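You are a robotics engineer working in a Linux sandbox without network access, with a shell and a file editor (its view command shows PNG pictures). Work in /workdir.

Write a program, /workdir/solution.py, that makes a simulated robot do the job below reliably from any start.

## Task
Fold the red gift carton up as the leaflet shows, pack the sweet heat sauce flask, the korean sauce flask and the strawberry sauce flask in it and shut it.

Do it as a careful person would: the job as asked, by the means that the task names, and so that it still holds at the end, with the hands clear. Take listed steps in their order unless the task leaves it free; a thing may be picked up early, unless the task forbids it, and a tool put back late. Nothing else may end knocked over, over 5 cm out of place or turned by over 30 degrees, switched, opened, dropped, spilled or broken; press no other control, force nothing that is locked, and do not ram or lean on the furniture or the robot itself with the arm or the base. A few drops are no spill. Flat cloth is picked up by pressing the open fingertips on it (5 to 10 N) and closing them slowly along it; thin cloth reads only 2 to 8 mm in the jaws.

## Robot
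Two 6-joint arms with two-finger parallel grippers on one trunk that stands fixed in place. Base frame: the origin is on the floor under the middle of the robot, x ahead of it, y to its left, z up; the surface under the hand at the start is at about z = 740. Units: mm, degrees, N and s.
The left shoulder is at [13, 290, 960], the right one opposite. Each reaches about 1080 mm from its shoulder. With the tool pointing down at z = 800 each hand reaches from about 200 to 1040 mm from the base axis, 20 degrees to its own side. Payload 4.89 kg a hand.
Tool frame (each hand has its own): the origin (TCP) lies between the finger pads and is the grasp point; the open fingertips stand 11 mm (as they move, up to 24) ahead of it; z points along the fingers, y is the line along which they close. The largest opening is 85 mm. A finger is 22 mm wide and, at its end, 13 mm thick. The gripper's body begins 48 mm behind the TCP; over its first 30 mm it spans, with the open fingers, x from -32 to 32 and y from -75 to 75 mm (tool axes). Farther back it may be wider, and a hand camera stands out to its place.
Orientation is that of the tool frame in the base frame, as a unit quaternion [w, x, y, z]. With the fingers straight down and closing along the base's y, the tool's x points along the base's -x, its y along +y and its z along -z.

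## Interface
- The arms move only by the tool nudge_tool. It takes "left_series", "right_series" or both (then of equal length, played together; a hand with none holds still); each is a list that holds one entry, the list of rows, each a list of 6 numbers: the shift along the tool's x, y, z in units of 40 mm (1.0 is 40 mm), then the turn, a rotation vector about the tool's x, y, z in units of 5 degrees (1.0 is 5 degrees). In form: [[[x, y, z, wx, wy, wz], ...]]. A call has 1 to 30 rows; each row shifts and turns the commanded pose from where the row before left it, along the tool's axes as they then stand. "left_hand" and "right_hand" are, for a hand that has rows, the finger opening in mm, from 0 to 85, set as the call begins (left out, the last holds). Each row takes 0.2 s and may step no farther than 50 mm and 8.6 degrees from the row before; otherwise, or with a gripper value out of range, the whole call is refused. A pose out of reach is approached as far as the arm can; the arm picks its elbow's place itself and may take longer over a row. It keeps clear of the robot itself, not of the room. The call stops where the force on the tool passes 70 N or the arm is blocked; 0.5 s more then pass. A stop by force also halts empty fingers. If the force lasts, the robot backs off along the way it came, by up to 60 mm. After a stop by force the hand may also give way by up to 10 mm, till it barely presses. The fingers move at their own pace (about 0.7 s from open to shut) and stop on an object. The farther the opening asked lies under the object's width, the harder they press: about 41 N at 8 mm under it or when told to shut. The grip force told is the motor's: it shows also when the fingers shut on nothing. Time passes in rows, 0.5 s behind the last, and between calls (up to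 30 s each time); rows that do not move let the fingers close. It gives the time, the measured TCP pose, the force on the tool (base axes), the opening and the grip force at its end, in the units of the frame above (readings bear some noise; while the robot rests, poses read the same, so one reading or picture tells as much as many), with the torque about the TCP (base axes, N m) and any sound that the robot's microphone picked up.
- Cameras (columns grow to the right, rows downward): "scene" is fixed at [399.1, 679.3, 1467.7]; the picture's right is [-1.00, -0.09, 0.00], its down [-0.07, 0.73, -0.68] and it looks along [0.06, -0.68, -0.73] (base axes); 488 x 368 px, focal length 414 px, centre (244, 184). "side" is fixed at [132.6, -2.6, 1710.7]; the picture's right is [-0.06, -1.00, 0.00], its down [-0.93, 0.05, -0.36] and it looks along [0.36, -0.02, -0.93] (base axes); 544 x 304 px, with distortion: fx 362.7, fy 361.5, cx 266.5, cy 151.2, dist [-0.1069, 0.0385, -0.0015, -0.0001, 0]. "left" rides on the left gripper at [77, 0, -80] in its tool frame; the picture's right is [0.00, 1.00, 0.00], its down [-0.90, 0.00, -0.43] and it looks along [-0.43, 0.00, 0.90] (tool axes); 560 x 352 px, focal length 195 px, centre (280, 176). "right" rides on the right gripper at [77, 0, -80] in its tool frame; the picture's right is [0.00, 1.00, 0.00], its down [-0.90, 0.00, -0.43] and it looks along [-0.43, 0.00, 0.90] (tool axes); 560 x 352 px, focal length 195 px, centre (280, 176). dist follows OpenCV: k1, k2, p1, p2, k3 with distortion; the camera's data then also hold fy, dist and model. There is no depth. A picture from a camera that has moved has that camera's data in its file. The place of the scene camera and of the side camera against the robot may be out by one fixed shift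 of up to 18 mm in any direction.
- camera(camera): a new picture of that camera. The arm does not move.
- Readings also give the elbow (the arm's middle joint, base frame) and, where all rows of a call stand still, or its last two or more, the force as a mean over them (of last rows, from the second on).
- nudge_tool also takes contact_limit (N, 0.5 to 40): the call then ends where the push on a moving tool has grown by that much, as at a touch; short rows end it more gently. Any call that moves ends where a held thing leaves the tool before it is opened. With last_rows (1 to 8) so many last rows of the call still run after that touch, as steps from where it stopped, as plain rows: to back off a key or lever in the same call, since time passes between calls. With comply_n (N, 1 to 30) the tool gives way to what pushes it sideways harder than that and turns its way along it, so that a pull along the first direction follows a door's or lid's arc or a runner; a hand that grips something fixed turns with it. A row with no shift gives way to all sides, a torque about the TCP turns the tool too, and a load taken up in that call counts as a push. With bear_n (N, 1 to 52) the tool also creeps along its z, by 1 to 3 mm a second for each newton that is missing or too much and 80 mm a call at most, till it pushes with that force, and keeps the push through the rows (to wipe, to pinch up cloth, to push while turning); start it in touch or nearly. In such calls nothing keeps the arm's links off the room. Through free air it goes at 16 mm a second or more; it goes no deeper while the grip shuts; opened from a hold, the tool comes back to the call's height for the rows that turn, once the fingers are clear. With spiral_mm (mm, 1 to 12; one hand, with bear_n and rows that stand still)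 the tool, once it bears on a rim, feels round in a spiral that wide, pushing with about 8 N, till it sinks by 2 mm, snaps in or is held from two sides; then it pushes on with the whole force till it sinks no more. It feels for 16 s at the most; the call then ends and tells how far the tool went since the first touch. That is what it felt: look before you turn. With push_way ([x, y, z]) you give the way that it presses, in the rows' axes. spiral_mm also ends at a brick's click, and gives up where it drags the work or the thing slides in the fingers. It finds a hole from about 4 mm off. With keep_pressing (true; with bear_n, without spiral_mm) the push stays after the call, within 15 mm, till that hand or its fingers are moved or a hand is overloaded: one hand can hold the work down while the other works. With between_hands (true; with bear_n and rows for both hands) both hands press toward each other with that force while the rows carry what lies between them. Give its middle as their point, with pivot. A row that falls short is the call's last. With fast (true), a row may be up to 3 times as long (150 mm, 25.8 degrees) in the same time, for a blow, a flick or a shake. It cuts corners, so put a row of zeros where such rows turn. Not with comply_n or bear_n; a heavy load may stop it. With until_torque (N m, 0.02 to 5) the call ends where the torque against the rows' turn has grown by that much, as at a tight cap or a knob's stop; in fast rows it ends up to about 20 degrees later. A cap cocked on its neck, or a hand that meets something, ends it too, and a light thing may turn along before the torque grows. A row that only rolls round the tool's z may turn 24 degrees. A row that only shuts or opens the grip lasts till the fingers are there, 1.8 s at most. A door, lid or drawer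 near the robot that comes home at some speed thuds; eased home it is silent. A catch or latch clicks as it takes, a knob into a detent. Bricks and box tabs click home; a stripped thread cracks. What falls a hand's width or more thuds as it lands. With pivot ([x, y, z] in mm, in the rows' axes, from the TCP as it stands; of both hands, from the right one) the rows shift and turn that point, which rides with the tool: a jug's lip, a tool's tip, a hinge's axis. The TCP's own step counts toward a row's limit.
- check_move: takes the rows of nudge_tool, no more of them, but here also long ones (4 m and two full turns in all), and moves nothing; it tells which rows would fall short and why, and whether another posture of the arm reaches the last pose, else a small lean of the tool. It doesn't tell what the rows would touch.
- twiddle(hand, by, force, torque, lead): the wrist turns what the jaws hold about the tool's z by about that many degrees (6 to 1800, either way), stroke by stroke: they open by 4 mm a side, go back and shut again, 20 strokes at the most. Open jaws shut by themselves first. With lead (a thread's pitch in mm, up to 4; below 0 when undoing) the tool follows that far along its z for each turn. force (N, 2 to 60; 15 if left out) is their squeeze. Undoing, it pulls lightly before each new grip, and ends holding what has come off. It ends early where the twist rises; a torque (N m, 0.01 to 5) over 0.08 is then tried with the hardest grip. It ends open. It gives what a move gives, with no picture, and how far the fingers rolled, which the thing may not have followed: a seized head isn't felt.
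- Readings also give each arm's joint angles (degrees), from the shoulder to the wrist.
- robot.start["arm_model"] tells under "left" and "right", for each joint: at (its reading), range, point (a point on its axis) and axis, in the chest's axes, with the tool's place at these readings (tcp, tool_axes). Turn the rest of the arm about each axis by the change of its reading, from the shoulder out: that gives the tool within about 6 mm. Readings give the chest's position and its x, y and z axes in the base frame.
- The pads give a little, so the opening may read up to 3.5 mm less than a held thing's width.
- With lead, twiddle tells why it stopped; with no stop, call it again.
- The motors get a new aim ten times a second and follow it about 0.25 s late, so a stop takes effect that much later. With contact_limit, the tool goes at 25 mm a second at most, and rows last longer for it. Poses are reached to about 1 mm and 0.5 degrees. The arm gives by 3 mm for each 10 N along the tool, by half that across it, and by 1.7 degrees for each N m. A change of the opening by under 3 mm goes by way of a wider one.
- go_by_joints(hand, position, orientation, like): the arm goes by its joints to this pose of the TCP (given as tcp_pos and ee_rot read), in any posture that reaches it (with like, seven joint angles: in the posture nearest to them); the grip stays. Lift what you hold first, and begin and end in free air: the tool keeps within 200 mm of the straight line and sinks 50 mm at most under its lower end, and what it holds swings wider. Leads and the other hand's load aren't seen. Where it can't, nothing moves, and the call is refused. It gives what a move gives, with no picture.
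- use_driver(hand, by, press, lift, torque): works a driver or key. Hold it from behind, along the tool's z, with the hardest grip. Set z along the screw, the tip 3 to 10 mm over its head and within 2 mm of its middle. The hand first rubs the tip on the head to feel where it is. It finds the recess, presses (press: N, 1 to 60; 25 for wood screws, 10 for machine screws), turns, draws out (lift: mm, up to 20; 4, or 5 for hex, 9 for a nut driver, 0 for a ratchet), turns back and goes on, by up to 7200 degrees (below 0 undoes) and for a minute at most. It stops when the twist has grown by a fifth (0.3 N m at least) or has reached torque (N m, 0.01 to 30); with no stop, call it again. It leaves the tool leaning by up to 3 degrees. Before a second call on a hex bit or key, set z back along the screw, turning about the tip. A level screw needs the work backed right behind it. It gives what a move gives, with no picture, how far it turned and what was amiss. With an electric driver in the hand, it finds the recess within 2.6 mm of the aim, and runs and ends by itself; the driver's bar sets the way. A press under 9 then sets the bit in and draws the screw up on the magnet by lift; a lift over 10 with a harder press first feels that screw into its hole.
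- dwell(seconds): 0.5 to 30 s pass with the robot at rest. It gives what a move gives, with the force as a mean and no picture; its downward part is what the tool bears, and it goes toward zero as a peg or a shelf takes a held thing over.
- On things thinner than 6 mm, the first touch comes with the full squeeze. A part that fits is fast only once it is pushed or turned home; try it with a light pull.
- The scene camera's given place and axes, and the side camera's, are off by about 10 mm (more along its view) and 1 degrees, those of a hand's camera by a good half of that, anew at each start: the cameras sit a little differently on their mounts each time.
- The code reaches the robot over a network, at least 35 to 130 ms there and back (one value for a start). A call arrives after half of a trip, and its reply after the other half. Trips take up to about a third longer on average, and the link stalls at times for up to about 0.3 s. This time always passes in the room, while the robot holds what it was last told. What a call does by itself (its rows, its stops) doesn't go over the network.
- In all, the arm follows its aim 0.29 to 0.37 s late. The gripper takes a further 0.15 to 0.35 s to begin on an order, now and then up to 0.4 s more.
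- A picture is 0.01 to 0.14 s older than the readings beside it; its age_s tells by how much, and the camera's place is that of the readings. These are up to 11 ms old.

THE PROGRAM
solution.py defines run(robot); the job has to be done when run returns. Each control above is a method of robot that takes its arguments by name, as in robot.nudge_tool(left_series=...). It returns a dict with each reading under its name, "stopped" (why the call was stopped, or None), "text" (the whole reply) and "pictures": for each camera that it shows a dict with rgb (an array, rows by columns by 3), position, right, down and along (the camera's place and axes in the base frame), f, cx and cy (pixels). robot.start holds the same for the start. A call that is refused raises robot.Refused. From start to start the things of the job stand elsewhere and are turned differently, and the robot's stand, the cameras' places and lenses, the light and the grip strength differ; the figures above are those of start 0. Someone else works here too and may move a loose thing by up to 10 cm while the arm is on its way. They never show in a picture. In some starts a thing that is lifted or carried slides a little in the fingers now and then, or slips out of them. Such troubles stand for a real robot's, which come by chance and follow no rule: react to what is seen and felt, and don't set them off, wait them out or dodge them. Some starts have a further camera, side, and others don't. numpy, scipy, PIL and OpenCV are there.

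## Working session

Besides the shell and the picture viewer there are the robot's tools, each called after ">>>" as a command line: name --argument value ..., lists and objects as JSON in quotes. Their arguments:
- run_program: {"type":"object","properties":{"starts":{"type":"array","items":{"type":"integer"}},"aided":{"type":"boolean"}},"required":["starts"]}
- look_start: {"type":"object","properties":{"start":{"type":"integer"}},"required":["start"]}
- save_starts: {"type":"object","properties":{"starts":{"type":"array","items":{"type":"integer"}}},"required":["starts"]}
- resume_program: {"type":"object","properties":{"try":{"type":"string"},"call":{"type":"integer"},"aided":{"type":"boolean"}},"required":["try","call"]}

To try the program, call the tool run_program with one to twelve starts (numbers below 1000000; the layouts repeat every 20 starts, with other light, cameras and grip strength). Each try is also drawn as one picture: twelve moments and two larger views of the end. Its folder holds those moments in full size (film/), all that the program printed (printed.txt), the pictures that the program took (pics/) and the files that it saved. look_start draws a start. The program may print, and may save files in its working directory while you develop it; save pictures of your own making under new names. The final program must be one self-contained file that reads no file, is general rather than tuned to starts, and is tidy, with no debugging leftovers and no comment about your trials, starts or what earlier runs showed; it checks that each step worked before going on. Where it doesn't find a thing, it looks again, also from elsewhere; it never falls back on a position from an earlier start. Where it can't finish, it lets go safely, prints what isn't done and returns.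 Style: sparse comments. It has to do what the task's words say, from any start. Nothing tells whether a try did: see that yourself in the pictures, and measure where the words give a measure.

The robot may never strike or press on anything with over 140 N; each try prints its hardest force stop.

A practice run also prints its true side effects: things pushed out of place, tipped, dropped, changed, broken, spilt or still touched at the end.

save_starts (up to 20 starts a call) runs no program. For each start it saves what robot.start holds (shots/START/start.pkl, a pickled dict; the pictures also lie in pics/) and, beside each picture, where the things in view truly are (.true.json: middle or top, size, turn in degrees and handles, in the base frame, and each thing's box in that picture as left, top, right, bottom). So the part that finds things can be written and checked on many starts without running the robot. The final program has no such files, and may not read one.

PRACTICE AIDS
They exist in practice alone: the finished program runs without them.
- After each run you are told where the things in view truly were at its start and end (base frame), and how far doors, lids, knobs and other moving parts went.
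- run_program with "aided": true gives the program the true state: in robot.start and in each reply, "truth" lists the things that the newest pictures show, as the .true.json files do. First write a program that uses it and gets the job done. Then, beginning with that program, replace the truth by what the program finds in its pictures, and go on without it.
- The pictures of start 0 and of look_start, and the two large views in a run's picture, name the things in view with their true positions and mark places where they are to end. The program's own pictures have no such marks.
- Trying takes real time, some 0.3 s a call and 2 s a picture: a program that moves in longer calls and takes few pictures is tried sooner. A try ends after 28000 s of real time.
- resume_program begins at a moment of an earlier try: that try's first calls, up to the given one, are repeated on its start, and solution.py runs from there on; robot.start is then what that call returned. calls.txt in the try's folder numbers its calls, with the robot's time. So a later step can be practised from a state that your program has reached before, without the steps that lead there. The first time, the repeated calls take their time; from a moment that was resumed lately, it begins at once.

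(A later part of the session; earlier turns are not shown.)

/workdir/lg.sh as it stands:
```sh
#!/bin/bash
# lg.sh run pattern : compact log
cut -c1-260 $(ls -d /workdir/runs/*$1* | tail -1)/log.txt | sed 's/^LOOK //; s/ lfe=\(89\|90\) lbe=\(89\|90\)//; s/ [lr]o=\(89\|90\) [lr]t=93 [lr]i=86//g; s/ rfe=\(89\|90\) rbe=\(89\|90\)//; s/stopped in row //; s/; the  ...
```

```bash
cd /workdir; cat core.py; cat hands.py
```

```text
import re
from collections import namedtuple
from contextlib import suppress
from functools import partial

import cv2
import numpy as np
from scipy.spatial.transform import Rotation as Rot

TABLE = 740.0
HAND = {-1: 'left', 1: 'right'}
L, R = -1, 1


def vec(*v):
    return np.array(v, float)


EX, EY, EZ = np.eye(3)
GIVE = vec(0.15, 0.15, 0.3)  # mm for each newton, along the tool's axes


def unit(v):
    v = np.asarray(v, float)
    return v / np.linalg.norm(v)


def turn(axis, deg):
    return Rot.from_rotvec(unit(axis) * np.radians(deg)).as_matrix()


def cos(deg):
    return np.cos(np.radians(deg))


def sin(deg):
    return np.sin(np.radians(deg))


def tan(deg):
    return np.tan(np.radians(deg))


def tool(xdir, lean=(0, 0, 0)):
    """Tool axes, fingers down; lean is how far the body stands off the tips per unit of height."""
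    z = -unit(EZ + np.asarray(lean, float))
    x = unit(xdir - z * (z @ xdir))
    return np.c_[x, np.cross(z, x), z]


def reach(gap):
    """How far the fingertips stand ahead of the TCP."""
    return np.sqrt(57.5 ** 2 - (gap / 2 - 5.7) ** 2) - 33.1


def steps(a, b, size):
    return np.linspace(a, b, 1 + max(1, int(np.ceil(abs(b - a) / size))))[1:]


def sweep(pose, size, *stations):
    """The poses from station to station, each station being pose's arguments."""
    pairs = zip(np.array(stations, float), np.array(stations[1:], float))
    return [pose(*(a + (b - a) * t)) for a, b in pairs for t in steps(0, 1, size / abs(b - a).max())]


class Failed(Exception):
    pass


class Arms:
    def __init__(self, robot):
        self.robot = robot
        self.now = dict(robot.start)
        self.gap = {s: 85.0 for s in HAND}
        self.pressing = {}
        self.clicks = 0

    def read(self, s, name):
        return np.array(self.now[HAND[s] + '_' + name], float)

    def pose(self, s):
        w, x, y, z = self.read(s, 'ee_rot')
        return self.read(s, 'tcp_pos'), Rot.from_quat([x, y, z, w]).as_matrix()

    def force(self, s):
        return self.read(s, 'mean force' if HAND[s] + '_mean force' in self.now else 'force')

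    def take(self, reply):
        self.now = {k: v for k, v in self.now.items() if 'mean force' not in k}
        self.now.update(reply)
        self.clicks += 'click' in reply['text']
        return reply

    def aim(self, s):
        """The pose that the arm is told to hold: the measured one, less what it gives under load."""
        p, M = self.pose(s)
        return p - M @ (M.T @ self.force(s) * GIVE), M

    @staticmethod
    def split(p0, M0, way, step, astep):
        out = []
        for p1, M1 in way:
            w = Rot.from_matrix(M0.T @ M1).as_rotvec()
            n = int(max(1, np.ceil(np.linalg.norm(p1 - p0) / step), np.ceil(np.degrees(np.linalg.norm(w)) / astep)))
            out += [(p0 + (p1 - p0) * i / n, M0 @ Rot.from_rotvec(w * i / n).as_matrix()) for i in range(1, n + 1)]
            p0, M0 = p1, M1
        return out

    @staticmethod
    def rows(p0, M0, poses):
        out = []
        for p, M in poses:
            w = np.degrees(Rot.from_matrix(M0.T @ M).as_rotvec())
            out.append([float(v) for v in np.r_[M0.T @ (p - p0) / 40, w / 5]])
            p0, M0 = p, M
        return out

    def play(self, ways, gaps=None, step=42, astep=7.5, wait=0, still=0, loaded=False, **options):
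        """Takes each hand of ways through its TCP poses, with rows at rest before (wait) and after (still)."""
        loaded = loaded or 'bear_n' in options
        at = {s: self.pose(s) if loaded else self.aim(s) for s in ways}
        poses = {s: [at[s]] * wait + self.split(*at[s], ways[s] or [at[s]], step, astep) for s in ways}
        n = max(map(len, poses.values())) + still
        poses = {s: (poses[s] + poses[s][-1:] * n)[:n] for s in ways}
        self.gap.update(gaps or {})
        done = calls = 0
        while done < n:
            self.keep_hold(ways)
            size = int(np.ceil((n - done) / np.ceil((n - done) / 24)))
            args = dict(options)
            for s in ways:
                origin = at[s] if loaded else self.aim(s)
                part = poses[s][done:done + size]
                args[HAND[s] + '_series'] = [self.rows(*origin, self.split(*origin, part[:1], 49, 8.5) + part[1:])]
                at[s] = part[-1]
                if not calls and s in (gaps or {}):
                    args[HAND[s] + '_hand'] = float(gaps[s])
            series = [v[0] for k, v in args.items() if k.endswith('_series')]
            for rows in series:
                rows += [[0.0] * 6] * (max(map(len, series)) - len(rows))
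            reply = self.take(self.robot.nudge_tool(**args))
            calls += 1
            if 'out of reach' in reply['text']:
                raise Failed('a hand cannot reach its place')
            stop = reply['stopped'] or ''
            if calls < 12 and ('left the tool' in stop or any('(%s hand)' % HAND[s] in stop for s in HAND if s not in ways)):
                row = re.search(r'row (\d+)', stop)
                done += min(size - 1, max(0, int(row.group(1)) - 2)) if row else 0
                at = {s: self.pose(s) for s in ways}
            elif stop:
                break
            else:
                done += size
        return reply


def wall_way(deg):
    return vec(0, cos(deg), sin(deg))


class Hands(Arms):
    """Works in the carton's frame: origin under the middle of the floor, x to the right, y toward the lid."""

    def __init__(self, robot):
        super().__init__(robot)
        self.eyes = Eyes()
        self.index = self.eyes.shape.index
        self.q, self.doubt, self.drift = np.zeros((3, 3 + len(self.index)))
        self.table = self.views = None

    @property
    def O(self):
        return vec(*self.q[:2], TABLE)

    @property
    def C(self):
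        return turn(EZ, self.q[2])

    def picture(self, s):
        return self.eyes.view(s, self.take(self.robot.camera(camera=HAND[s]))['pictures'][HAND[s]])

    def angle(self, name):
        return self.q[self.index[name]]

    def expect(self, angles, doubt=7, drift=2.5):
        for name, deg in angles.items():
            k = self.index[name]
            self.q[k], self.doubt[k], self.drift[k] = deg, doubt, drift

    def look(self, *others, shift=3):
        """Measures the carton; others are sets of angles that it may have instead. Returns how much of it matches."""
        self.views = views = [self.picture(s) for s in HAND]
        doubt = np.hypot(self.doubt, np.r_[shift, shift, shift / 3, self.drift[3:] + 0.2])
        best = self.eyes.fit(views, self.q, doubt)
        if best.share < 0.65:
            moved = self.eyes.search(views, self.q, 112, range(-36, 37, 6), 8)
            best = max(best, self.eyes.fit(views, moved, np.maximum(doubt, np.r_[8, 8, 4, 0 * doubt[3:]])), key=lambda fit: fit.score)
        for angles in others:
            q, wide = np.r_[best.q[:3], self.q[3:]], doubt.copy()
            for name, deg in angles.items():
                q[self.index[name]], wide[self.index[name]] = deg, 10
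            other = self.eyes.fit(views, q, wide)
            q[:] = best.q
            for name in angles:
                q[self.index[name]] = other.q[self.index[name]]
            if other.score > best.score + 5 and self.eyes.favour(views, best.q, q) > 40:
                best = other
        if best.share > 0.5:
            self.q, self.doubt = best.q, np.minimum(best.doubt, 8)
        return best.share

    def confirm(self, name, low, high, *instead):
        """Whether a crease is seen to stand within these bounds, rather than at one of the angles instead."""
        return self.look(*({name: deg} for deg in instead)) > 0.5 and low <= self.angle(name) <= high

    def world(self, tip, M, gap):
        return self.O + self.C @ (tip - M[:, 2] * reach(gap)), self.C @ M

    def local(self, p):
        return self.C.T @ (p - self.O)

    def axes(self, s):
        return self.C.T @ self.pose(s)[1]

    def opening(self, s):
        return float(self.read(s, 'finger_gap'))

    def tip(self, s):
        p, M = self.pose(s)
        return self.local(p + M[:, 2] * reach(self.opening(s)))

    def felt(self, s):
        return self.C.T @ self.force(s)

    def go(self, s, way, gap=None, **options):
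        """Takes the middle of the fingertips along way, a list of (place, tool axes)."""
        g = self.opening(s) if gap is None else gap
        if 'push_way' in options:
            options['push_way'] = [float(v) for v in self.axes(s).T @ unit(options['push_way'])]
        return self.play({s: [self.world(p, M, g) for p, M in way]}, None if gap is None else {s: gap}, **options)

    def shift(self, s, d, **options):
        return self.go(s, [(self.tip(s) + d, self.axes(s))], **options)

    def grip(self, s, gap, rows=3):
        self.play({s: []}, {s: gap}, still=rows)
        return self.opening(s)

    def on_card(self, s):
        return 1.5 < self.opening(s) < 6

    def route(self, s, tip, M, gap, height):
        """TCP poses up to height, over to the place and down to it; the wrist rolls by way of its middle."""
        def parts(A):
            lean = Rot.align_vectors([A[:, 2]], [-EZ])[0]
            x = lean.inv().apply(A[:, 0])
            least = 50 if s == R else -10
            return np.r_[lean.as_rotvec(), (np.degrees(np.arctan2(x[1], x[0])) - least) % 360 + least]

        (p0, M0), (p1, M1) = self.pose(s), self.world(tip, M, gap)
        a, b = (np.r_[p[:2], max(p[2], TABLE + height + 20)] for p in (p0, p1))
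        u, v = parts(M0), parts(M1)
        n = max(np.linalg.norm(b - a) / 44, np.hypot(v[3] - u[3], np.degrees(np.linalg.norm(v[:3] - u[:3]))) / 7, 1)
        way = [(a, M0)] if a[2] > p0[2] + 1 else []
        for t in steps(0, 1, 1 / n):
            w = u + (v - u) * t
            way.append((a + (b - a) * t, Rot.from_rotvec(w[:3]).as_matrix() @ tool(vec(cos(w[3]), sin(w[3]), 0))))
        return way + ([(p1, M1)] if b[2] > p1[2] + 1 else [])

    def travel(self, places, height=110, late=None):
        """Takes each hand of places, {hand: (tips, axes, opening)}, there through free air."""
        for s in set(self.pressing) & set(places):
            self.lift(s)
        ways = {s: self.route(s, *place, height) for s, place in places.items()}
        if late:
            ways[late] = [self.pose(late)] * 5 + ways[late]
        if self.play(ways, {s: place[2] for s, place in places.items()}, step=46, astep=8)['stopped']:
            raise Failed('a hand met something on its way')

    def approach(self, places, height=110, late=None, restore=None):
        """Travels and looks. Where the carton has been moved meanwhile, calls restore and follows it."""
        for _ in range(3):
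            self.travel(places, height, late)
            before = self.q[:3].copy()
            self.look()
            if Table.apart(before, self.q[:3]) < 14:
                return
            if restore:
                restore()

    def hold_down(self, s, force=40, level=3):
        tip, M = self.tip(s), self.axes(s)
        tip[2] = level + 1 + 11 * abs(M[2, 0])
        self.go(s, [(tip, M)])
        self.press(s, force)

    def press(self, s, force):
        """Leaves the hand bearing straight down by the arm's own give."""
        before = self.force(s)
        for _ in range(5):
            lack = force - self.felt(s)[2]
            if abs(lack) < 0.15 * force:
                self.pressing[s] = force
                return
            p, M = self.pose(s)
            aside = (self.force(s) - before) * (0.22, 0.22, 0)
            self.play({s: [(p - M @ (M[2] * lack * GIVE) + aside, M)]}, step=4, still=2, loaded=True)
        raise Failed('a hand cannot hold the carton down')

    def keep_hold(self, moving):
        for s in set(self.pressing) - set(moving):
            if self.felt(s)[2] < self.pressing[s] / 2:
                self.press(s, self.pressing.pop(s))

    def lift(self, s):
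        rise = 14 + 0.3 * self.pressing.pop(s, 0)
        self.go(s, [(self.tip(s) + EZ * rise, self.axes(s))], self.gap[s] and self.gap[s] + 5, loaded=True)

    @staticmethod
    def behind(hinge, u, n, length, r, M, half=13):
        """The middle of a fingertip that bears, r from its hinge, on a panel that runs along u and faces n."""
        corners = np.array([M @ vec(x, y, 0) for x in (-11, 11) for y in (-half, half)])
        depth = corners @ n
        w = np.exp((depth.min() - depth) / 2)
        corner = w @ corners / w.sum()
        up = -M[:, 2]
        clear = max(0, -(length - r) * (up @ n) / (up @ u)) if up @ u > 0.3 else 0
        return hinge + u * (r - corner @ u) + n * (1.5 + clear - depth.min())

    def raise_edge(self, s, edge, out, lengths, M):
        """Presses the fingers' side on a flat panel's cut end and swings it up by friction."""
        def way(deg):
            return out * cos(deg) + EZ * sin(deg)

        push = 13
        start = edge + out * 17
        parts = (0, 0.6, 1.3, 2, 3, 4, 5.5, 7, 9, 11, 13, 15, 17, 20), np.arange(20, 45, 3), np.arange(44, 60, 3)
        for _ in range(3):
            self.go(s, [(start + EZ * 4, M)])
            for _ in range(3):
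                if self.tip(s)[2] > 2:
                    self.go(s, [(start - EZ * 6, M)], contact_limit=3, step=1.5)
            for _ in range(5):
                self.go(s, [], still=4, bear_n=push, push_way=-out)
                if self.felt(s) @ out > 4:
                    break
            for part, length in zip(parts, lengths):
                p, A = self.tip(s) - length * way(part[0]), self.axes(s)
                along = way((part[0] + part[-1]) / 2)
                self.go(s, [(p + length * way(t), A) for t in part[1:]], wait=3 * (part[0] == 0), bear_n=push, push_way=-along)
                slipped = part[0] == 0 and self.felt(s) @ along < 4
                if slipped:
                    break
            self.go(s, [(self.tip(s) + out * 6 + EZ * 4, M), (start + out * 8 + EZ * self.tip(s)[2], M)])
            if not slipped:
                return
            self.look()
        raise Failed('an edge does not come up')
```

```bash
cd /workdir; cat show.py ht.py sn.py; for s in 321 323 326 327 329 331 333 337; do echo == $s; ./lg.sh 051_start$s | grep -E "EXP (20|25)|INSPECT|^inspect|shut:1283" | cut -c1-130; done
```

```text
from vt import *
def load(run,i,S=None):
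    S=S or snaps(run); E=Eyes(); E.mounts=S[i]['mounts'].copy(); E.wood=S[i]['wood']
    return E,S,[E.view(SIDE[s['cam']],pic(s)) for s in S[i:i+2]]
if __name__=='__main__':
    ims=[];lab=[]
    for a in sys.argv[1:]:
        run,_,I=a.partition(':'); run=glob.glob('runs/*'+run.replace('_','_start'))[-1][5:]; S=snaps(run)
        for i in I.split(','):
            i=int(i); E,S,V=load(run,i,S); j=min(i+2-(S[i]['cam']=='right'),len(S)-1)
            ims.append(draw(E,V[0],S[i]['q'],k=1.5)); lab.append('%s %d %s'%(run,i,S[i]['tag']))
    mont(ims,'v/a.png',2,1,lab)
from show import *
import re
class Fake(Hands):
    def __init__(s,E,V,S):
        s.eyes=E; s.index=E.shape.index; s.q,s.doubt,s.drift=S['q'].copy(),S['doubt'].copy(),S['drift'].copy(); s.V={v.s:v for v in V}
    def picture(s,h): return s.V[h]
ALT={'flap':(0,),'back':(60,),'front':(65,35),'ear':(45,10,-35),'inner':(0,),'outer':(15,0),'wing':(60,30,0)}
for run in sys.argv[1:]:
    run=glob.glob('runs/*'+run.replace('_','_start'))[-1][5:]; S=snaps(run); src=open('runs/%s/solution.py'%run).read().split('\n'); out=[]
    for i,s in enumerate(S):
        if s['cam']!='left' or ':' not in s['tag']: continue
        line=src[int(s['tag'].split(':')[1])-1]; m=re.search(r"confirm\((\S+), ([-\d, ]*)\)",line)
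        if not m: continue
        E,_,V=load(run,i,S); a=[int(x) for x in m.group(2).split(',')]
        names=[m.group(1).strip("'")] if "'" in m.group(1) else [n for n,k in E.shape.index.items() if s['doubt'][k]==7 and {'ear':'ear','outer_wall':m.group(1),'wing':'wing'}[s['tag'].split(':')[0]] in n]
        if not names: continue
        n=names[0]; k=E.shape.index[n]
        F=Fake(E,V,s); sh=F.look(*({n:d} for d in a[2:])); o='%s %d'%(''.join(w[0] for w in n.split()) if ' ' in n else n[:2],F.q[k])+('' if a[0]<=F.q[k]<=a[1] else '!!')
        t=S[i+1]['known'].get(NAMES[n]); o+='(%d)'%t if t is not None else ''
        G=Fake(E,V,s); G.q[k]=a[-1]; G.look({n:s['q'][k]}); o+=' ok' if a[0]<=G.q[k]<=a[1] else ' BLIND'
        out.append(o)
    print(run,'; '.join(out))
import pickle,cv2,numpy as np
def snaps(run):
    f=open(f'/workdir/runs/{run}/snaps.pkl','rb'); o=[]
    while True:
        try: o.append(pickle.load(f))
        except EOFError: return o
def pic(s):
    p=dict(s['pic']); p['rgb']=cv2.imdecode(p['rgb'],1); return p
== 321
EXP 20 back wall=84.3 lid=50.0 tuck flap=114.3 front wall=None [534.0, 235.0, 741.0] -87.0
EXP 25 back wall=None lid=64.8 tuck flap=111.3 front wall=87.1 [536.0, 236.0, 741.0] -87.0
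inspect:1294 p125 t700 0.71 [536.7 233.9 -86.3] moved 2 err [2.2 0.5] 0.7 | fr=87 ba=86 li=82 fl=88 lw=89(95) rw=89(96)
INSPECT False
 shut:1283 go l [-9.7 -24.6 80.1] F [-1.3 2.3 9.2] g 58.6 other [1.8 -2.4 23.9]
inspect:1294 p131 t728 0.75 [537. 234.6 -86.4] moved 1 err [1.4 -0.1] 0.6 | fr=87 ba=86 li=85 fl=88 lw=89(95)(90) rw=89(96)
== 323
EXP 20 back wall=84.4 lid=48.6 tuck flap=114.7 front wall=None [534.0, 232.0, 741.0] -83.0
EXP 25 back wall=None lid=64.7 tuck flap=112.5 front wall=85.2 [534.0, 232.0, 741.0] -83.0
inspect:1294 p121 t737 0.65 [534.5 231.9 -83. ] moved 1 err [0.2 0.5] 0.0 | fr=86 ba=87 li=91 fl=88 lfe=89 lbe=88 lw=89(94) rw=89(
INSPECT False
 shut:1283 go l [-10.3 -25.3 80. ] F [-1. 2.2 9. ] g 57.9 other [1.9 -0.9 23.8]
inspect:1294 p127 t766 0.75 [534.9 232.1 -83. ] moved 1 err [-0.2 -0.1] 0.0 | fr=85 ba=88 li=89 fl=88 lfe=89 lbe=88 lw=89(94) rw=8
== 326
EXP 20 back wall=84.2 lid=49.3 tuck flap=113.8 front wall=None [532.0, 235.0, 741.0] -89.0
EXP 25 back wall=None lid=65.2 tuck flap=112.3 front wall=85.1 [532.0, 235.0, 741.0] -89.0
inspect:1294 p129 t767 0.65 [532.6 234.2 -89.2] moved 2 err [0.8 0.6] -0.2 | fr=84 ba=87 li=93 fl=88 lw=89(94) rw=89(95)
INSPECT False
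 shut:1283 go l [-9.5 -25.5 80.2] F [-0.1 2.5 9.2] g 59.0 other [2.6 -0.5 26.8]
inspect:1294 p135 t797 0.75 [532.5 234.7 -89. ] moved 1 err [1.2 -0.5] -0.0 | fr=84 ba=87 li=87 fl=88 lw=89(94) rw=89(95)
== 327
EXP 20 back wall=84.2 lid=48.5 tuck flap=114.0 front wall=None [528.0, 237.0, 741.0] -90.0
EXP 25 back wall=None lid=60.2 tuck flap=114.7 front wall=87.1 [528.0, 237.0, 741.0] -90.0
inspect:1294 p125 t734 0.70 [528.6 237.9 -90.7] moved 1 err [0.1 -0.4] -0.7 | fr=86 ba=86 li=89 fl=88 lw=89(94) rw=89(94)
INSPECT False
 shut:1283 go l [-9.3 -26.8 80.8] F [-1.7 2.4 9.1] g 57.2 other [2.2 -2.1 25.2]
inspect:1294 p131 t764 0.79 [528.8 238.5 -90.6] moved 1 err [0.5 -0.2] -0.6 | fr=86 ba=86 li=87 fl=88 lw=89(94)(90) rw=89(94)
== 329
EXP 20 back wall=84.1 lid=49.1 tuck flap=113.3 front wall=None [533.0, 239.0, 741.0] -91.0
EXP 25 back wall=None lid=65.0 tuck flap=111.8 front wall=86.0 [533.0, 239.0, 741.0] -92.0
inspect:1294 p121 t706 0.76 [533.2 238.4 -91.7] moved 1 err [0.6 0.2] 0.3 | fr=85 ba=86 li=84 fl=88 lw=89(94) rw=89(94)
INSPECT False
 shut:1283 go l [-8.7 -25.3 80.5] F [-0.5 2.3 8.7] g 58.0 other [0.5 0.5 23.1]
inspect:1294 p127 t735 0.81 [533.8 239.1 -91.7] moved 1 err [0.9 -0.2] -0.7 | fr=85 ba=86 li=86 fl=88 lw=89(94) lo=89 lt=93(89) li
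== 331
EXP 20 back wall=84.2 lid=48.5 tuck flap=112.5 front wall=None [531.0, 237.0, 741.0] -89.0
EXP 25 back wall=None lid=65.4 tuck flap=111.9 front wall=85.6 [531.0, 237.0, 741.0] -89.0
inspect:1294 p133 t774 0.75 [533.7 236.2 -90.2] moved 2 err [0.8 -0.3] -0.2 | fr=85 ba=86 li=85 fl=88 lw=89(95) rfe=89 rbe=88 rw=8
INSPECT True
 shut:1283 go l [-11.5 -26.6 79.9] F [-0.4 2.1 8.9] g 58.3 other [2.3 -1.8 24.9]
inspect:1294 p139 t803 0.81 [533.8 237.4 -90. ] moved 1 err [0.6 -0.2] -0.0 | fr=85 ba=87 li=88 fl=88 lw=89(95) rfe=89 rbe=88 rw=8
== 333
EXP 20 back wall=84.0 lid=48.7 tuck flap=111.9 front wall=None [538.0, 237.0, 741.0] -86.0
EXP 25 back wall=None lid=64.8 tuck flap=113.2 front wall=85.4 [538.0, 237.0, 741.0] -86.0
inspect:1294 p134 t796 0.75 [539. 237.7 -86.6] moved 1 err [0.3 0.] -0.6 | fr=86 ba=86 li=84 fl=88 lw=89(94) lo=89 lt=93(89) li=86
INSPECT True
 shut:1283 go l [-10.3 -25.5 80.7] F [0.7 2.3 9. ] g 58.4 other [1.5 -2.2 25.6]
inspect:1294 p140 t826 0.78 [539.3 238.2 -86.3] moved 1 err [-0.2 0.3] -0.3 | fr=86 ba=87 li=87 fl=88 lw=89(94) lo=89 lt=93(88) li
== 337
EXP 20 back wall=84.3 lid=48.6 tuck flap=113.9 front wall=None [537.0, 236.0, 741.0] -89.0
EXP 25 back wall=None lid=64.7 tuck flap=111.9 front wall=86.1 [537.0, 236.0, 741.0] -89.0
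inspect:1294 p121 t764 0.75 [537.4 235.5 -89.5] moved 0 err [0.5 0.4] -0.5 | fr=86 ba=87 li=93 fl=88 lw=89(94) rw=89(95)
INSPECT True
 shut:1283 go l [-10.1 -25.2 80.3] F [-0.7 2.1 8.7] g 58.8 other [0.6 -0.2 23.5]
inspect:1294 p127 t795 0.80 [537.6 235.7 -89.3] moved 1 err [0.3 -0.4] -0.3 | fr=86 ba=88 li=90 fl=88 lw=89(94) rw=89(95)
```

```bash
cd /workdir; cat vt.py | head -40; python3 show.py 051_339:127,128 051_322:141,142 051_337:121,122
```

```text
exec(open('/workdir/final.py').read())
import time,sys,pickle,json,glob
from sn import *; from mont import mont
np.set_printoptions(precision=1,suppress=True,linewidth=220)
SIDE={'left':L,'right':R}
NAMES={'front':'front wall','back':'back wall','lid':'lid','flap':'tuck flap'}
for h in SIDE:
    for a,b in {'front ear':'front ear','back ear':'back ear','wing':'lid wing','outer':'outer wall','top':'wall top','inner':'inner wall'}.items(): NAMES[h+' '+a]=h+' '+b
def true_q(E,S,i):
    q=np.zeros(19)
    for s in S[:i+1]:
        for t in s['truth'] or []:
            if t['name']=='red gift carton': q[:3]=*t['centre'][:2],t['yaw']
    for a,b in NAMES.items(): q[E.shape.index[a]]=S[i]['known'].get(b) or 0
    return q
def draw(E,v,q,span=1.5,k=2):
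    im=cv2.resize(v.picture['rgb'][:,:,::-1],None,fx=k,fy=k,interpolation=cv2.INTER_CUBIC); im=np.clip(im*1.3,0,255).astype(np.uint8)
    P,uv,c,cover=E.outline(v,*E.shape.fold(q))
    for p,z in zip(uv,c[:,2]):
        if z>12 and abs(p).max()<2000: cv2.circle(im,tuple(int(x) for x in (p*k-.5)*8),8,(255,255,0),-1,cv2.LINE_AA,3)
    return im
def calib(run,S=None):
    S=S or snaps(run); E=Eyes()
    sv=[E.view(SIDE[s['cam']],pic(s)) for s in S if s['tag']=='survey']
    t=time.time(); q=np.zeros(19); q[:2]=500,200
    q=E.search(sv,q,280,range(-180,180,6),14); t1=time.time()-t
    q=E.fit(sv,q,np.r_[20,20,6,np.full(16,.01)],True)[0]
    E.learn_wood(sv,q); i=[i for i,s in enumerate(S) if s['tag']=='survey'][0]
    print(run,'survey',q[:3],true_q(E,S,i)[:3],'%.1fs'%t1,E.mounts.ravel(),E.wood[L]*100,E.wood[R]*100)
    I=[i for i,s in enumerate(S) if s['tag']=='travel first'][:6]
    V=[E.view(SIDE[S[i]['cam']],pic(S[i])) for i in I]; tq=true_q(E,S,I[0]); t=time.time()
    q,sd,share,score=E.fit(V,tq+np.r_[3,-3,1,np.zeros(16)],np.r_[20,20,6,np.full(16,.01)],True)
    print('   calib',q[:3],tq[:3],sd[:3]*10,E.mounts.ravel(),'%.2f %d %.1fs'%(share,score,time.time()-t),[round(float(np.median(abs(E.edges(v,q,1.5)[0]))),2) for v in V])
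    return E,S,V,q
if __name__=='__main__':
    for run in sys.argv[1:]: E,S,V,q=calib(run)
    mont([draw(E,v,q) for v in V[:4]],'v/a.png',2,1)
```

View /workdir/v/a.png

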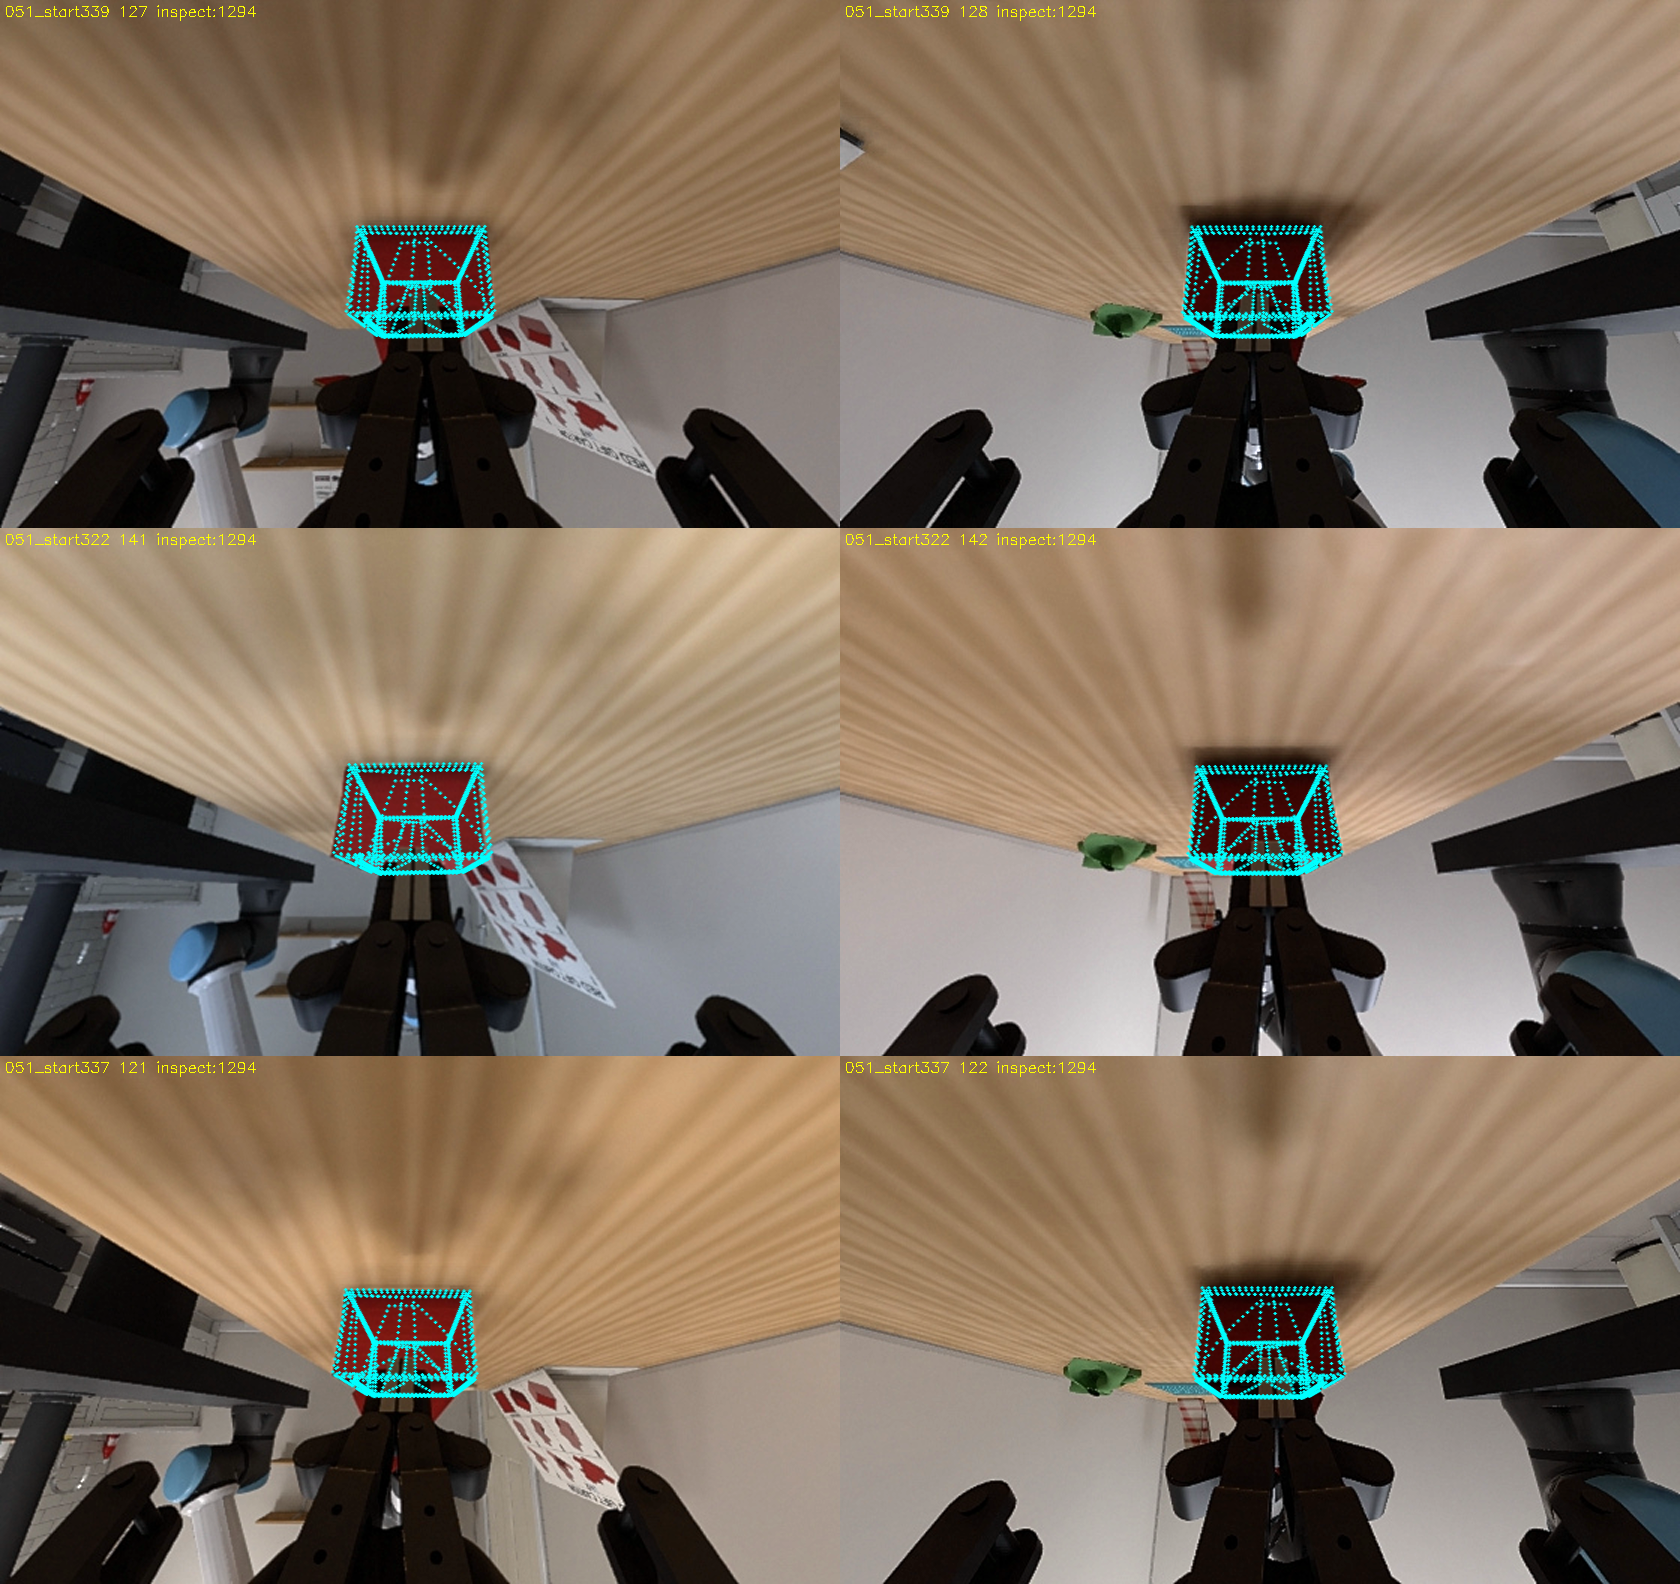

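```bash
cd /workdir; cat job.py
```

```text
class Walls(Hands):
    """Folds the blank into an open box."""

    def survey(self):
        views = []
        for x, z, roll in ((560, 1020, 0), (470, 1050, -25), (400, 1000, 20), (640, 1080, 25), (450, 1100, 0)):
            ways = {s: [(vec(x, 110 - s * 215, z), turn(EZ, s * roll) @ tool(-EX))] for s in HAND}
            self.play(ways, {s: 85 for s in HAND})
            views += [self.picture(s) for s in HAND]
            if len(views) > 4:
                q = self.eyes.search(views[2:], np.r_[500, 200, self.q[2:]], 280, range(-230, 130, 8), 14)
                self.eyes.mounts[:] = 0
                fit = self.eyes.fit(views, q, np.r_[20, 20, 6, self.q[3:] + 0.01], calibrate=True)
                if fit.share > 0.75 and fit.score > 200:
                    self.q = fit.q
                    self.table = Table(self.eyes.learn_wood(views, fit.q), self.eyes.shape, fit.q)
                    return
        raise Failed('the flat carton is not to be seen')

    def calibrate(self):
        views = []
        for k in range(3):
            self.approach({s: (vec(s * 150, 15 * k, 130), tool((-EY, s * EX, s * EX + EY)[k]), 85) for s in HAND}, 100)
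            views += self.views
        self.q = self.eyes.fit(views, self.q, np.r_[10, 10, 3, 0 * self.q[3:] + 0.01], calibrate=True).q

    def drag(self, goal, flat):
        """Slides the blank by pressing on it with both hands, at spots that suit both arms."""
        start = self.q[:3].copy()
        goal = start + (goal - start) * min(1, 54 / max(1, abs(goal[2] - start[2])))
        end = goal + (goal - start) * min(0.12, 12 / Table.apart(goal, start))

        def frame(t):
            x, y, yaw = start + (end - start) * t
            return vec(x, y, TABLE), turn(EZ, yaw)

        def strain(pair):
            worst = 0
            for origin, C in map(frame, (0, 0.5, 1)):
                at = {s: origin + C @ p for s, p in pair.items()}
                far = [np.hypot(at[s][0] - 60, at[s][1] + 420 * s) for s in HAND]
                edge = self.table.front + 25 - min(at[s][0] for s in HAND)
                worst = max(worst, 400 - min(far), max(far) - 840, 220 - at[L][1] + at[R][1], edge)
            return worst

        spots = [vec(s * u, v, 0) for u, v in ((138, 0), (100, -85), (100, 85), (50, 170), (0, -90), (0, 0)) for s in HAND]
        spots = min(({L: p, R: q} for p in spots for q in spots), key=strain) if flat else {s: s * EX * 138 for s in HAND}
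        M = frame(0.5)[1].T @ tool(-EX)
        self.travel({s: (spots[s] + EZ * 30, M, 0) for s in HAND})
        self.look()
        if Table.apart(start, self.q[:3]) > 20:
            return
        self.play({s: [self.world(spots[s] + EZ * 4.5, M, 0)] for s in HAND})
        self.play({s: [] for s in HAND}, still=5, bear_n=15)
        held = {s: self.local(self.pose(s)[0]) for s in HAND}
        far = max(np.linalg.norm(frame(1)[0] + frame(1)[1] @ held[s] - self.pose(s)[0]) for s in HAND)
        way = [frame(t) for t in steps(0, 1, 5 / far)]
        self.play({s: [(origin + C @ held[s], C @ self.axes(s)) for origin, C in way] for s in HAND}, loaded=True)
        self.play({s: [(self.pose(s)[0] + EZ * h, self.pose(s)[1]) for h in (8, 90)] for s in HAND}, loaded=True)
        self.q[:3] = goal
        self.look(shift=12)

    def bring(self, flat):
        """Slides the blank to where there is room to raise the back wall (flat) or the other walls."""
        table = self.table
        goal = table.goal(False, vec(515, 250, -86))
        if flat:
            goal = table.goal(True, goal)
        for tries in range(8):
            if table.cramp(self.q[:3], flat) < max(-4, table.cramp(goal, flat) + 6) + 2 * tries:
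                return
            self.drag(table.way(self.q[:3], goal) if flat else goal, flat)
        raise Failed('the carton does not slide to a free place')

    @staticmethod
    def over(s, x, gap, lean, y=0):
        return vec(s * x, y, 20), tool(s * EX, s * EX * tan(lean)), gap

    def hold_side(self, s, height=130):
        tip, M, gap = self.over(s, 141, 64, 30)
        self.travel({s: (tip, M, min(gap, self.gap[s]))}, height)
        if self.gap[s] < gap:
            self.go(s, [(tip, M)], gap, still=2)
        self.hold_down(s)

    def pinch_flap(self):
        for _ in range(3):
            if self.angle('flap') < 15:
                M = tool(-EY, -EY * tan(1))
                self.approach({R: self.over(R, 10, 0, 25, 10), L: (vec(0, 304, 15), M, 0)}, restore=partial(self.bring, True))
                self.hold_down(R, 42)
                self.raise_edge(L, vec(0, 287, 0), EY, (64.5, 62, 62), M)
                self.expect({'flap': 28})
            M = tool(-EX, EY * tan(20))
            self.travel({L: (vec(0, 261.5, 19) - M[:, 2] * 35, M, 50), R: self.over(R, 141, 0, 30)}, 60)
            self.hold_side(R, 10)
            if self.confirm('flap', 15, 60, 0):
                self.go(L, [(vec(0, 261.5, 19), M), (vec(0, 235.2, 37.2), M)], step=12)
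                self.grip(L, 0)
                if self.on_card(L):
                    return
                self.go(L, [(self.tip(L) - M[:, 2] * 40, M)], 50, wait=3)
        raise Failed('the tuck flap cannot be gripped')

    def back_wall(self):
        """Raises the back wall by the lid, whose own crease is bent backward so that it stays out of the way."""
        root = vec(0, 51.5, 1.5)

        def axes(deg):
            return tool(-EX, EY * tan(90 - deg))

        def taut(chain, flap, r):
            return root + 170.7 * wall_way(chain) + r * wall_way(flap), axes(flap)

        def at(wall, lid, d=92):
            return root + 71 * wall_way(wall) + d * wall_way(lid), axes(lid)

        self.bring(True)
        self.calibrate()
        self.bring(True)
        self.pinch_flap()
        r = np.linalg.norm(self.tip(L)[1:] - (222.2, 1.5))
        self.go(L, sweep(taut, 6, (2, 70, r - 4), (50, 70, r), (112, 112, r), (130, 114, r)))
        self.go(L, sweep(taut, 6, (130, 114, r), (112, 112, r), (64, 83, r)))
        self.go(L, [taut(64, 83, -5)], 26, wait=3, step=12)
        self.go(L, [at(63, 66)], 0, still=3)
        if not self.on_card(L):
            raise Failed('the lid has left the fingers')
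        self.go(L, sweep(at, 6, (63, 66), (59, 56), (63, 45), (72, 45), (90, 50), (125, 70), (153, 84)))
        if self.felt(L)[2] < 9:
            raise Failed('the lid folds instead of the back wall')
        self.go(L, [], still=16, bear_n=52)
        self.go(L, sweep(at, 6, (160, 84), (135, 66), (85, 50)))
        p, M = at(85, 56, 182)
        self.go(L, [at(85, 50, 110), (p, M), (p - EX * 100, M)], 40, wait=2, step=30)
        self.expect({'back': 85, 'lid': -40, 'flap': 2, 'left back ear': -39, 'right back ear': -39})
        if not self.confirm('back', 68, 105, 60):
            raise Failed('the back wall does not stand')

    def front_wall(self):
        def at(deg):
            A = tool(-EY, vec(0.2, -np.interp(deg, (60, 120, 170), (0.2, 0.12, 0.1)), 0))
            p = self.behind(vec(-28, -51.5, 1.5), vec(0, -cos(deg), sin(deg)), vec(0, -sin(deg), -cos(deg)), 71, 56, A)
            return p + A[:, 2] * min(0, p[2] - 10), A

        def on_edge(deg):
            return vec(-34, -51.5 - 71 * cos(deg), 5.5 + 71 * sin(deg)), tool(-EY, EX * 0.2)

        self.bring(False)
        for _ in range(3):
            if self.angle('front') < 15:
                M = tool(-EY, EY * tan(1))
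                self.approach({L: self.over(L, 42, 44, 40, -2)}, restore=partial(self.bring, False))
                self.approach({R: (vec(-30, -139.5, 15), M, 0)}, 90)
                self.hold_down(L, 42)
                self.raise_edge(R, vec(-30, -122.5, 0), -EY, (71, 69, 69), M)
                self.expect({'front': 30})
                self.hold_side(L, 10)
            if self.confirm('front', 15, 110, 0):
                first = self.angle('front') - 8
                p, A = at(first)
                self.go(R, [(p - EY * 20 + EZ * 30, A), (p - EY * 20, A)] + [at(t) for t in steps(first, 126, 8)])
                self.go(R, [on_edge(t) for t in (133, 138, 143, 148, 153)], step=8)
                self.go(R, [], still=16, bear_n=45, push_way=-EZ)
                self.go(R, [on_edge(t) for t in (150, 143, 138, 133)], step=8)
                self.go(R, [at(t) for t in steps(126, 78, 7)])
                self.shift(R, -EY * 15)
                self.expect({'front': 92, 'left front ear': -40, 'right front ear': -40})
                if self.confirm('front', 78, 110, 65, 35):
                    return
        raise Failed('the front wall does not stand')

    @staticmethod
    def fork(s, f, deg, lean=8, r=33, off=0, out=0, slant=0):
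        """Fingertips astride the ear of side s on the back (f = 1) or front (f = -1) wall, which leans outward."""
        up, inward = vec(0, f * sin(lean), cos(lean)), vec(0, -f * cos(lean), sin(lean))
        u, v = (s * EX * cos(a) + inward * sin(a) for a in (deg, max(deg, -15)))
        z = -up * cos(slant) - v * sin(slant)
        x = f * (v * cos(slant) - up * sin(slant))
        h = 43 - 7 * min(slant / 30, 1)
        return vec(80 * s, 51.5 * f, 1.5) + u * r + up * h - inward * off - z * out, np.c_[x, np.cross(z, x), z]

    def ear(self, s, f):
        """Swings an ear in between the loosely shut fingers, and far beyond its place, since it springs back."""
        def at(deg, **more):
            slant = np.interp(deg, (10, 80), (46, 0)) if f > 0 else 0
            r = np.interp(deg, (10, 80, 105, 135), (28, 32, 32, 41))
            p, M = self.fork(s, f, deg, np.interp(deg, (100, 150), (8, 4)), r, slant=slant, **more)
            return p, turn(EX, np.interp(deg, (90, 135), (0, 16)) * (f > 0)) @ M

        name = HAND[s] + (' back ear' if f > 0 else ' front ear')
        for _ in range(3):
            first = self.angle(name)
            if first > 10:
                self.approach({s: (*at(first, out=45), 34)}, 150)
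                self.go(s, [at(first)], step=20)
            elif f > 0:
                first = 0
                self.approach({s: (*at(0, off=18, out=55), 56)}, 150)
                self.go(s, [at(0, off=18)], step=20)
                self.go(s, [at(0, off=2)], 30, step=8)
            else:
                first = -15
                self.approach({s: (*at(-36, out=40), 50)}, 85)
                self.go(s, [at(-36), at(-15)], step=20)
            self.go(s, [at(first)], 6, still=2)
            self.go(s, [at(t) for t in steps(first, 154, 7)])
            self.go(s, [at(t) for t in steps(154, 86, 7)] + [at(86, out=20), at(86, out=42)], 10)
            self.expect({name: 78})
            if self.confirm(name, 60, 110, 45, 10, -35):
                return
        raise Failed('the %s does not stay in' % name)

    def ears(self):
        self.travel({R: self.over(R, 141, 64, 30)})
        for s in (L, R):
            self.hold_side(-s, 10 if s == L else 130)
            self.ear(s, 1)
            self.ear(s, -1)

    def under(self, s, gap, root, bend, lean):
        """Where the outer finger bears on the inner wall, with the outer wall and the fold above it at these angles."""
        def u(deg):
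            return s * EX * cos(deg) + EZ * sin(deg)

        A = tool(-EY, s * EX * tan(lean))
        hinge = s * EX * 83.3 + EZ * 1.5 + 70.8 * u(root) + 7 * u(root + bend / 4)
        p = self.behind(hinge, u(root + bend), u(root + bend - 90), 68, 45, A, 6.5 if gap else 13)
        return p + (u(-lean) * (gap / 2 + 6.5) if gap else 0), A

    def swing(self, s, gap, *stations):
        self.go(s, sweep(partial(self.under, s, gap), 7, *stations), step=18)

    @staticmethod
    def floor(s):
        return vec(s * 30, 0, 20), tool(-EY, s * EX * 0.25), 0

    def outer_wall(self, s):
        out = s * EX
        outer, top, inner = (HAND[s] + part for part in (' outer', ' top', ' inner'))
        for _ in range(3):
            if self.angle(inner) < 15:
                M = tool(out, -out * tan(1))
                self.approach({-s: self.floor(-s), s: (out * 246.5 + EZ * 15, M, 28)}, 100 if s == L else 150, -s)
                self.hold_down(-s, 42)
                self.raise_edge(s, out * 229.5, out, (75, 67, 66), M)
                self.expect({inner: 27})
            root = max(0, self.angle(outer) - 3)
            p, A = self.under(s, 0, root, 22, 35)
            p[2] = max(p[2], 11)
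            self.travel({s: (p + out * 25, A, 0)}, 60)
            if self.confirm(inner, 15, 70, 0):
                self.go(s, [(p, A)], step=15)
                self.swing(s, 0, (root, 22, 35), (root + 14, 48, 35), (44, 58, 22), (86, 60, 26), (44, 30, 22))
                self.shift(s, out * 25 + EZ * 10)
                self.expect({outer: 36, inner: 27})
                self.expect({top: 2}, 1, 0.5)
                if self.confirm(outer, 24, 60, 15, 0):
                    return
        raise Failed('the %s wall does not come up' % outer)

    def outer_walls(self):
        for s in (L, R):
            self.outer_wall(s)

    def roll(self, s):
        """Stands the outer wall up and rolls the inner one over the ears, until it lies in the fingers' fork."""
        def rest():
            return self.angle(side + ' outer') + 4, self.angle(side + ' top') + self.angle(side + ' inner') - 3, 22

        out, side = s * EX, HAND[s]
        p, A = self.under(s, 66, *rest())
        self.approach({s: (p + out * 24, A, 24)}, 150)
        p, A = self.under(s, 66, *rest())
        self.go(s, [(p + out * 24, A)], 66, still=1)
        self.go(s, [(p, A)], step=18)
        self.swing(s, 66, rest(), (55, 56, 22), (86, 68, 26), (90, 92, 20))
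        self.go(s, [(out * 63 + EZ * 60, tool(-EY, out * tan(16)))], 48, step=6)
        self.expect({side + ' outer': 89, side + ' top': 11, side + ' inner': 95, side + ' back ear': 90, side + ' front ear': 90}, 3)

    def seat(self, f):
        """Stands the back or front wall upright by its left ear, so that its ears lie low under the side's fold."""
        name, hinge, back = 'back' if f > 0 else 'front', vec(0, 51.5 * f, 1.5), turn(EX, -7.5 if f > 0 else 5)
        for least in (81, 80, 78):
            self.approach({L: (*self.fork(L, f, 80, 12, 30, out=42), 30)}, 85)
            self.go(L, [self.fork(L, f, 80, 12, 30)], step=20)
            self.go(L, [self.fork(L, f, 88, 12, 30)], 0, still=3)
            lean = 12
            for limit in (6, 8, 11):
                if lean > 0:
                    self.go(L, [self.fork(L, f, 88, t, 30) for t in steps(lean, -14, 1.6)], contact_limit=limit)
                    lean = np.degrees(np.arcsin(-f * self.axes(L)[1, 2]))
            self.go(L, [(hinge + back @ (self.tip(L) - hinge), back @ self.axes(L))], astep=2)
            self.go(L, [(self.tip(L) + EZ * h, self.axes(L)) for h in (3, 45)], 26, wait=3, step=22)
            self.expect({name: 85}, 5)
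            if self.confirm(name, least, 100):
                return
        raise Failed('the %s wall does not stay upright' % name)

    def tuck(self, s):
        out, M = s * EX, tool(-EY)
        self.clicks = 0
        self.go(s, [(out * 62 + EZ * 36, M)], step=6)
        for gap in (36, 24, 16):
            self.go(s, [(out * (87 - gap / 2) + EZ * 34, M)], gap, still=1)
        self.go(s, [self.astride(s)], step=6)

    @staticmethod
    def astride(s):
        return vec(s * 79.5, 22, 24), tool(-EY, -EY * tan(25))

    def bear(self, s, gap, force):
        for _ in range(3):
            self.go(s, [], gap, still=6, bear_n=force, keep_pressing=True, push_way=-EZ)
            if self.felt(s)[2] > 0.7 * force or self.clicks:
                break

    def latch(self, s):
        """Bears on the fold with the palm while the fingers squeeze the tab over its slot and then let it sink."""
        side = HAND[s]
        for k in range(6):
            if k and not self.clicks:
                self.go(s, [self.astride(s)], 20, wait=2, step=6)
                self.go(s, [self.astride(s)], 2, still=3)
            for gap, force in ((2, 12), (2, 40), (9, 48), (13, 48)) if k % 2 else ((17, 20), (10, 46), (2, 12), (2, 36), (13, 48)):
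                if not self.clicks:
                    self.bear(s, gap, force)
        if not self.clicks:
            raise Failed('the %s tab does not click home' % side)
        self.expect({side + ' outer': 90, side + ' top': 93, side + ' inner': 86, side + ' back ear': 89, side + ' front ear': 89}, 0.5, 0)

    def unpress(self, s):
        self.go(s, [(self.tip(s) + EZ * 6, self.axes(s))], 36, wait=3, still=1)
        self.go(s, [(s * EX * 76 + EZ * 100 - EY * 12, self.axes(s))], step=20)
        self.travel({s: self.park(s)}, 150)

    def park(self, s):
        return vec(s * 235, -20, 170), tool(-EY), self.gap[s]

    def slide(self, goal):
        """Slides the box along the table by the wall that the right hand holds."""
        tip, M = self.tip(R) + EZ * 2, self.axes(R)
        self.go(R, [(tip, M)], still=1)
        self.q[:3] = goal
        self.go(R, [(tip, M)], step=12, astep=2)

    def inner_walls(self):
        self.roll(R)
        self.seat(1)
        self.seat(-1)
        self.travel({L: self.floor(L)}, 85)
        self.hold_down(L)
        self.tuck(R)
        self.latch(R)
        self.bear(R, 0, 35)
        self.roll(L)
        self.tuck(L)
        self.latch(L)
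        self.unpress(L)
        self.look()
        self.slide(vec(525, 235, -88))
        self.unpress(R)
        self.look(*({side + ' outer': 55, side + ' top': 30, side + ' inner': 70} for side in HAND.values()), shift=6)
        if min(self.angle(side + ' outer') for side in HAND.values()) < 80:
            raise Failed('a side wall has sprung open')
```

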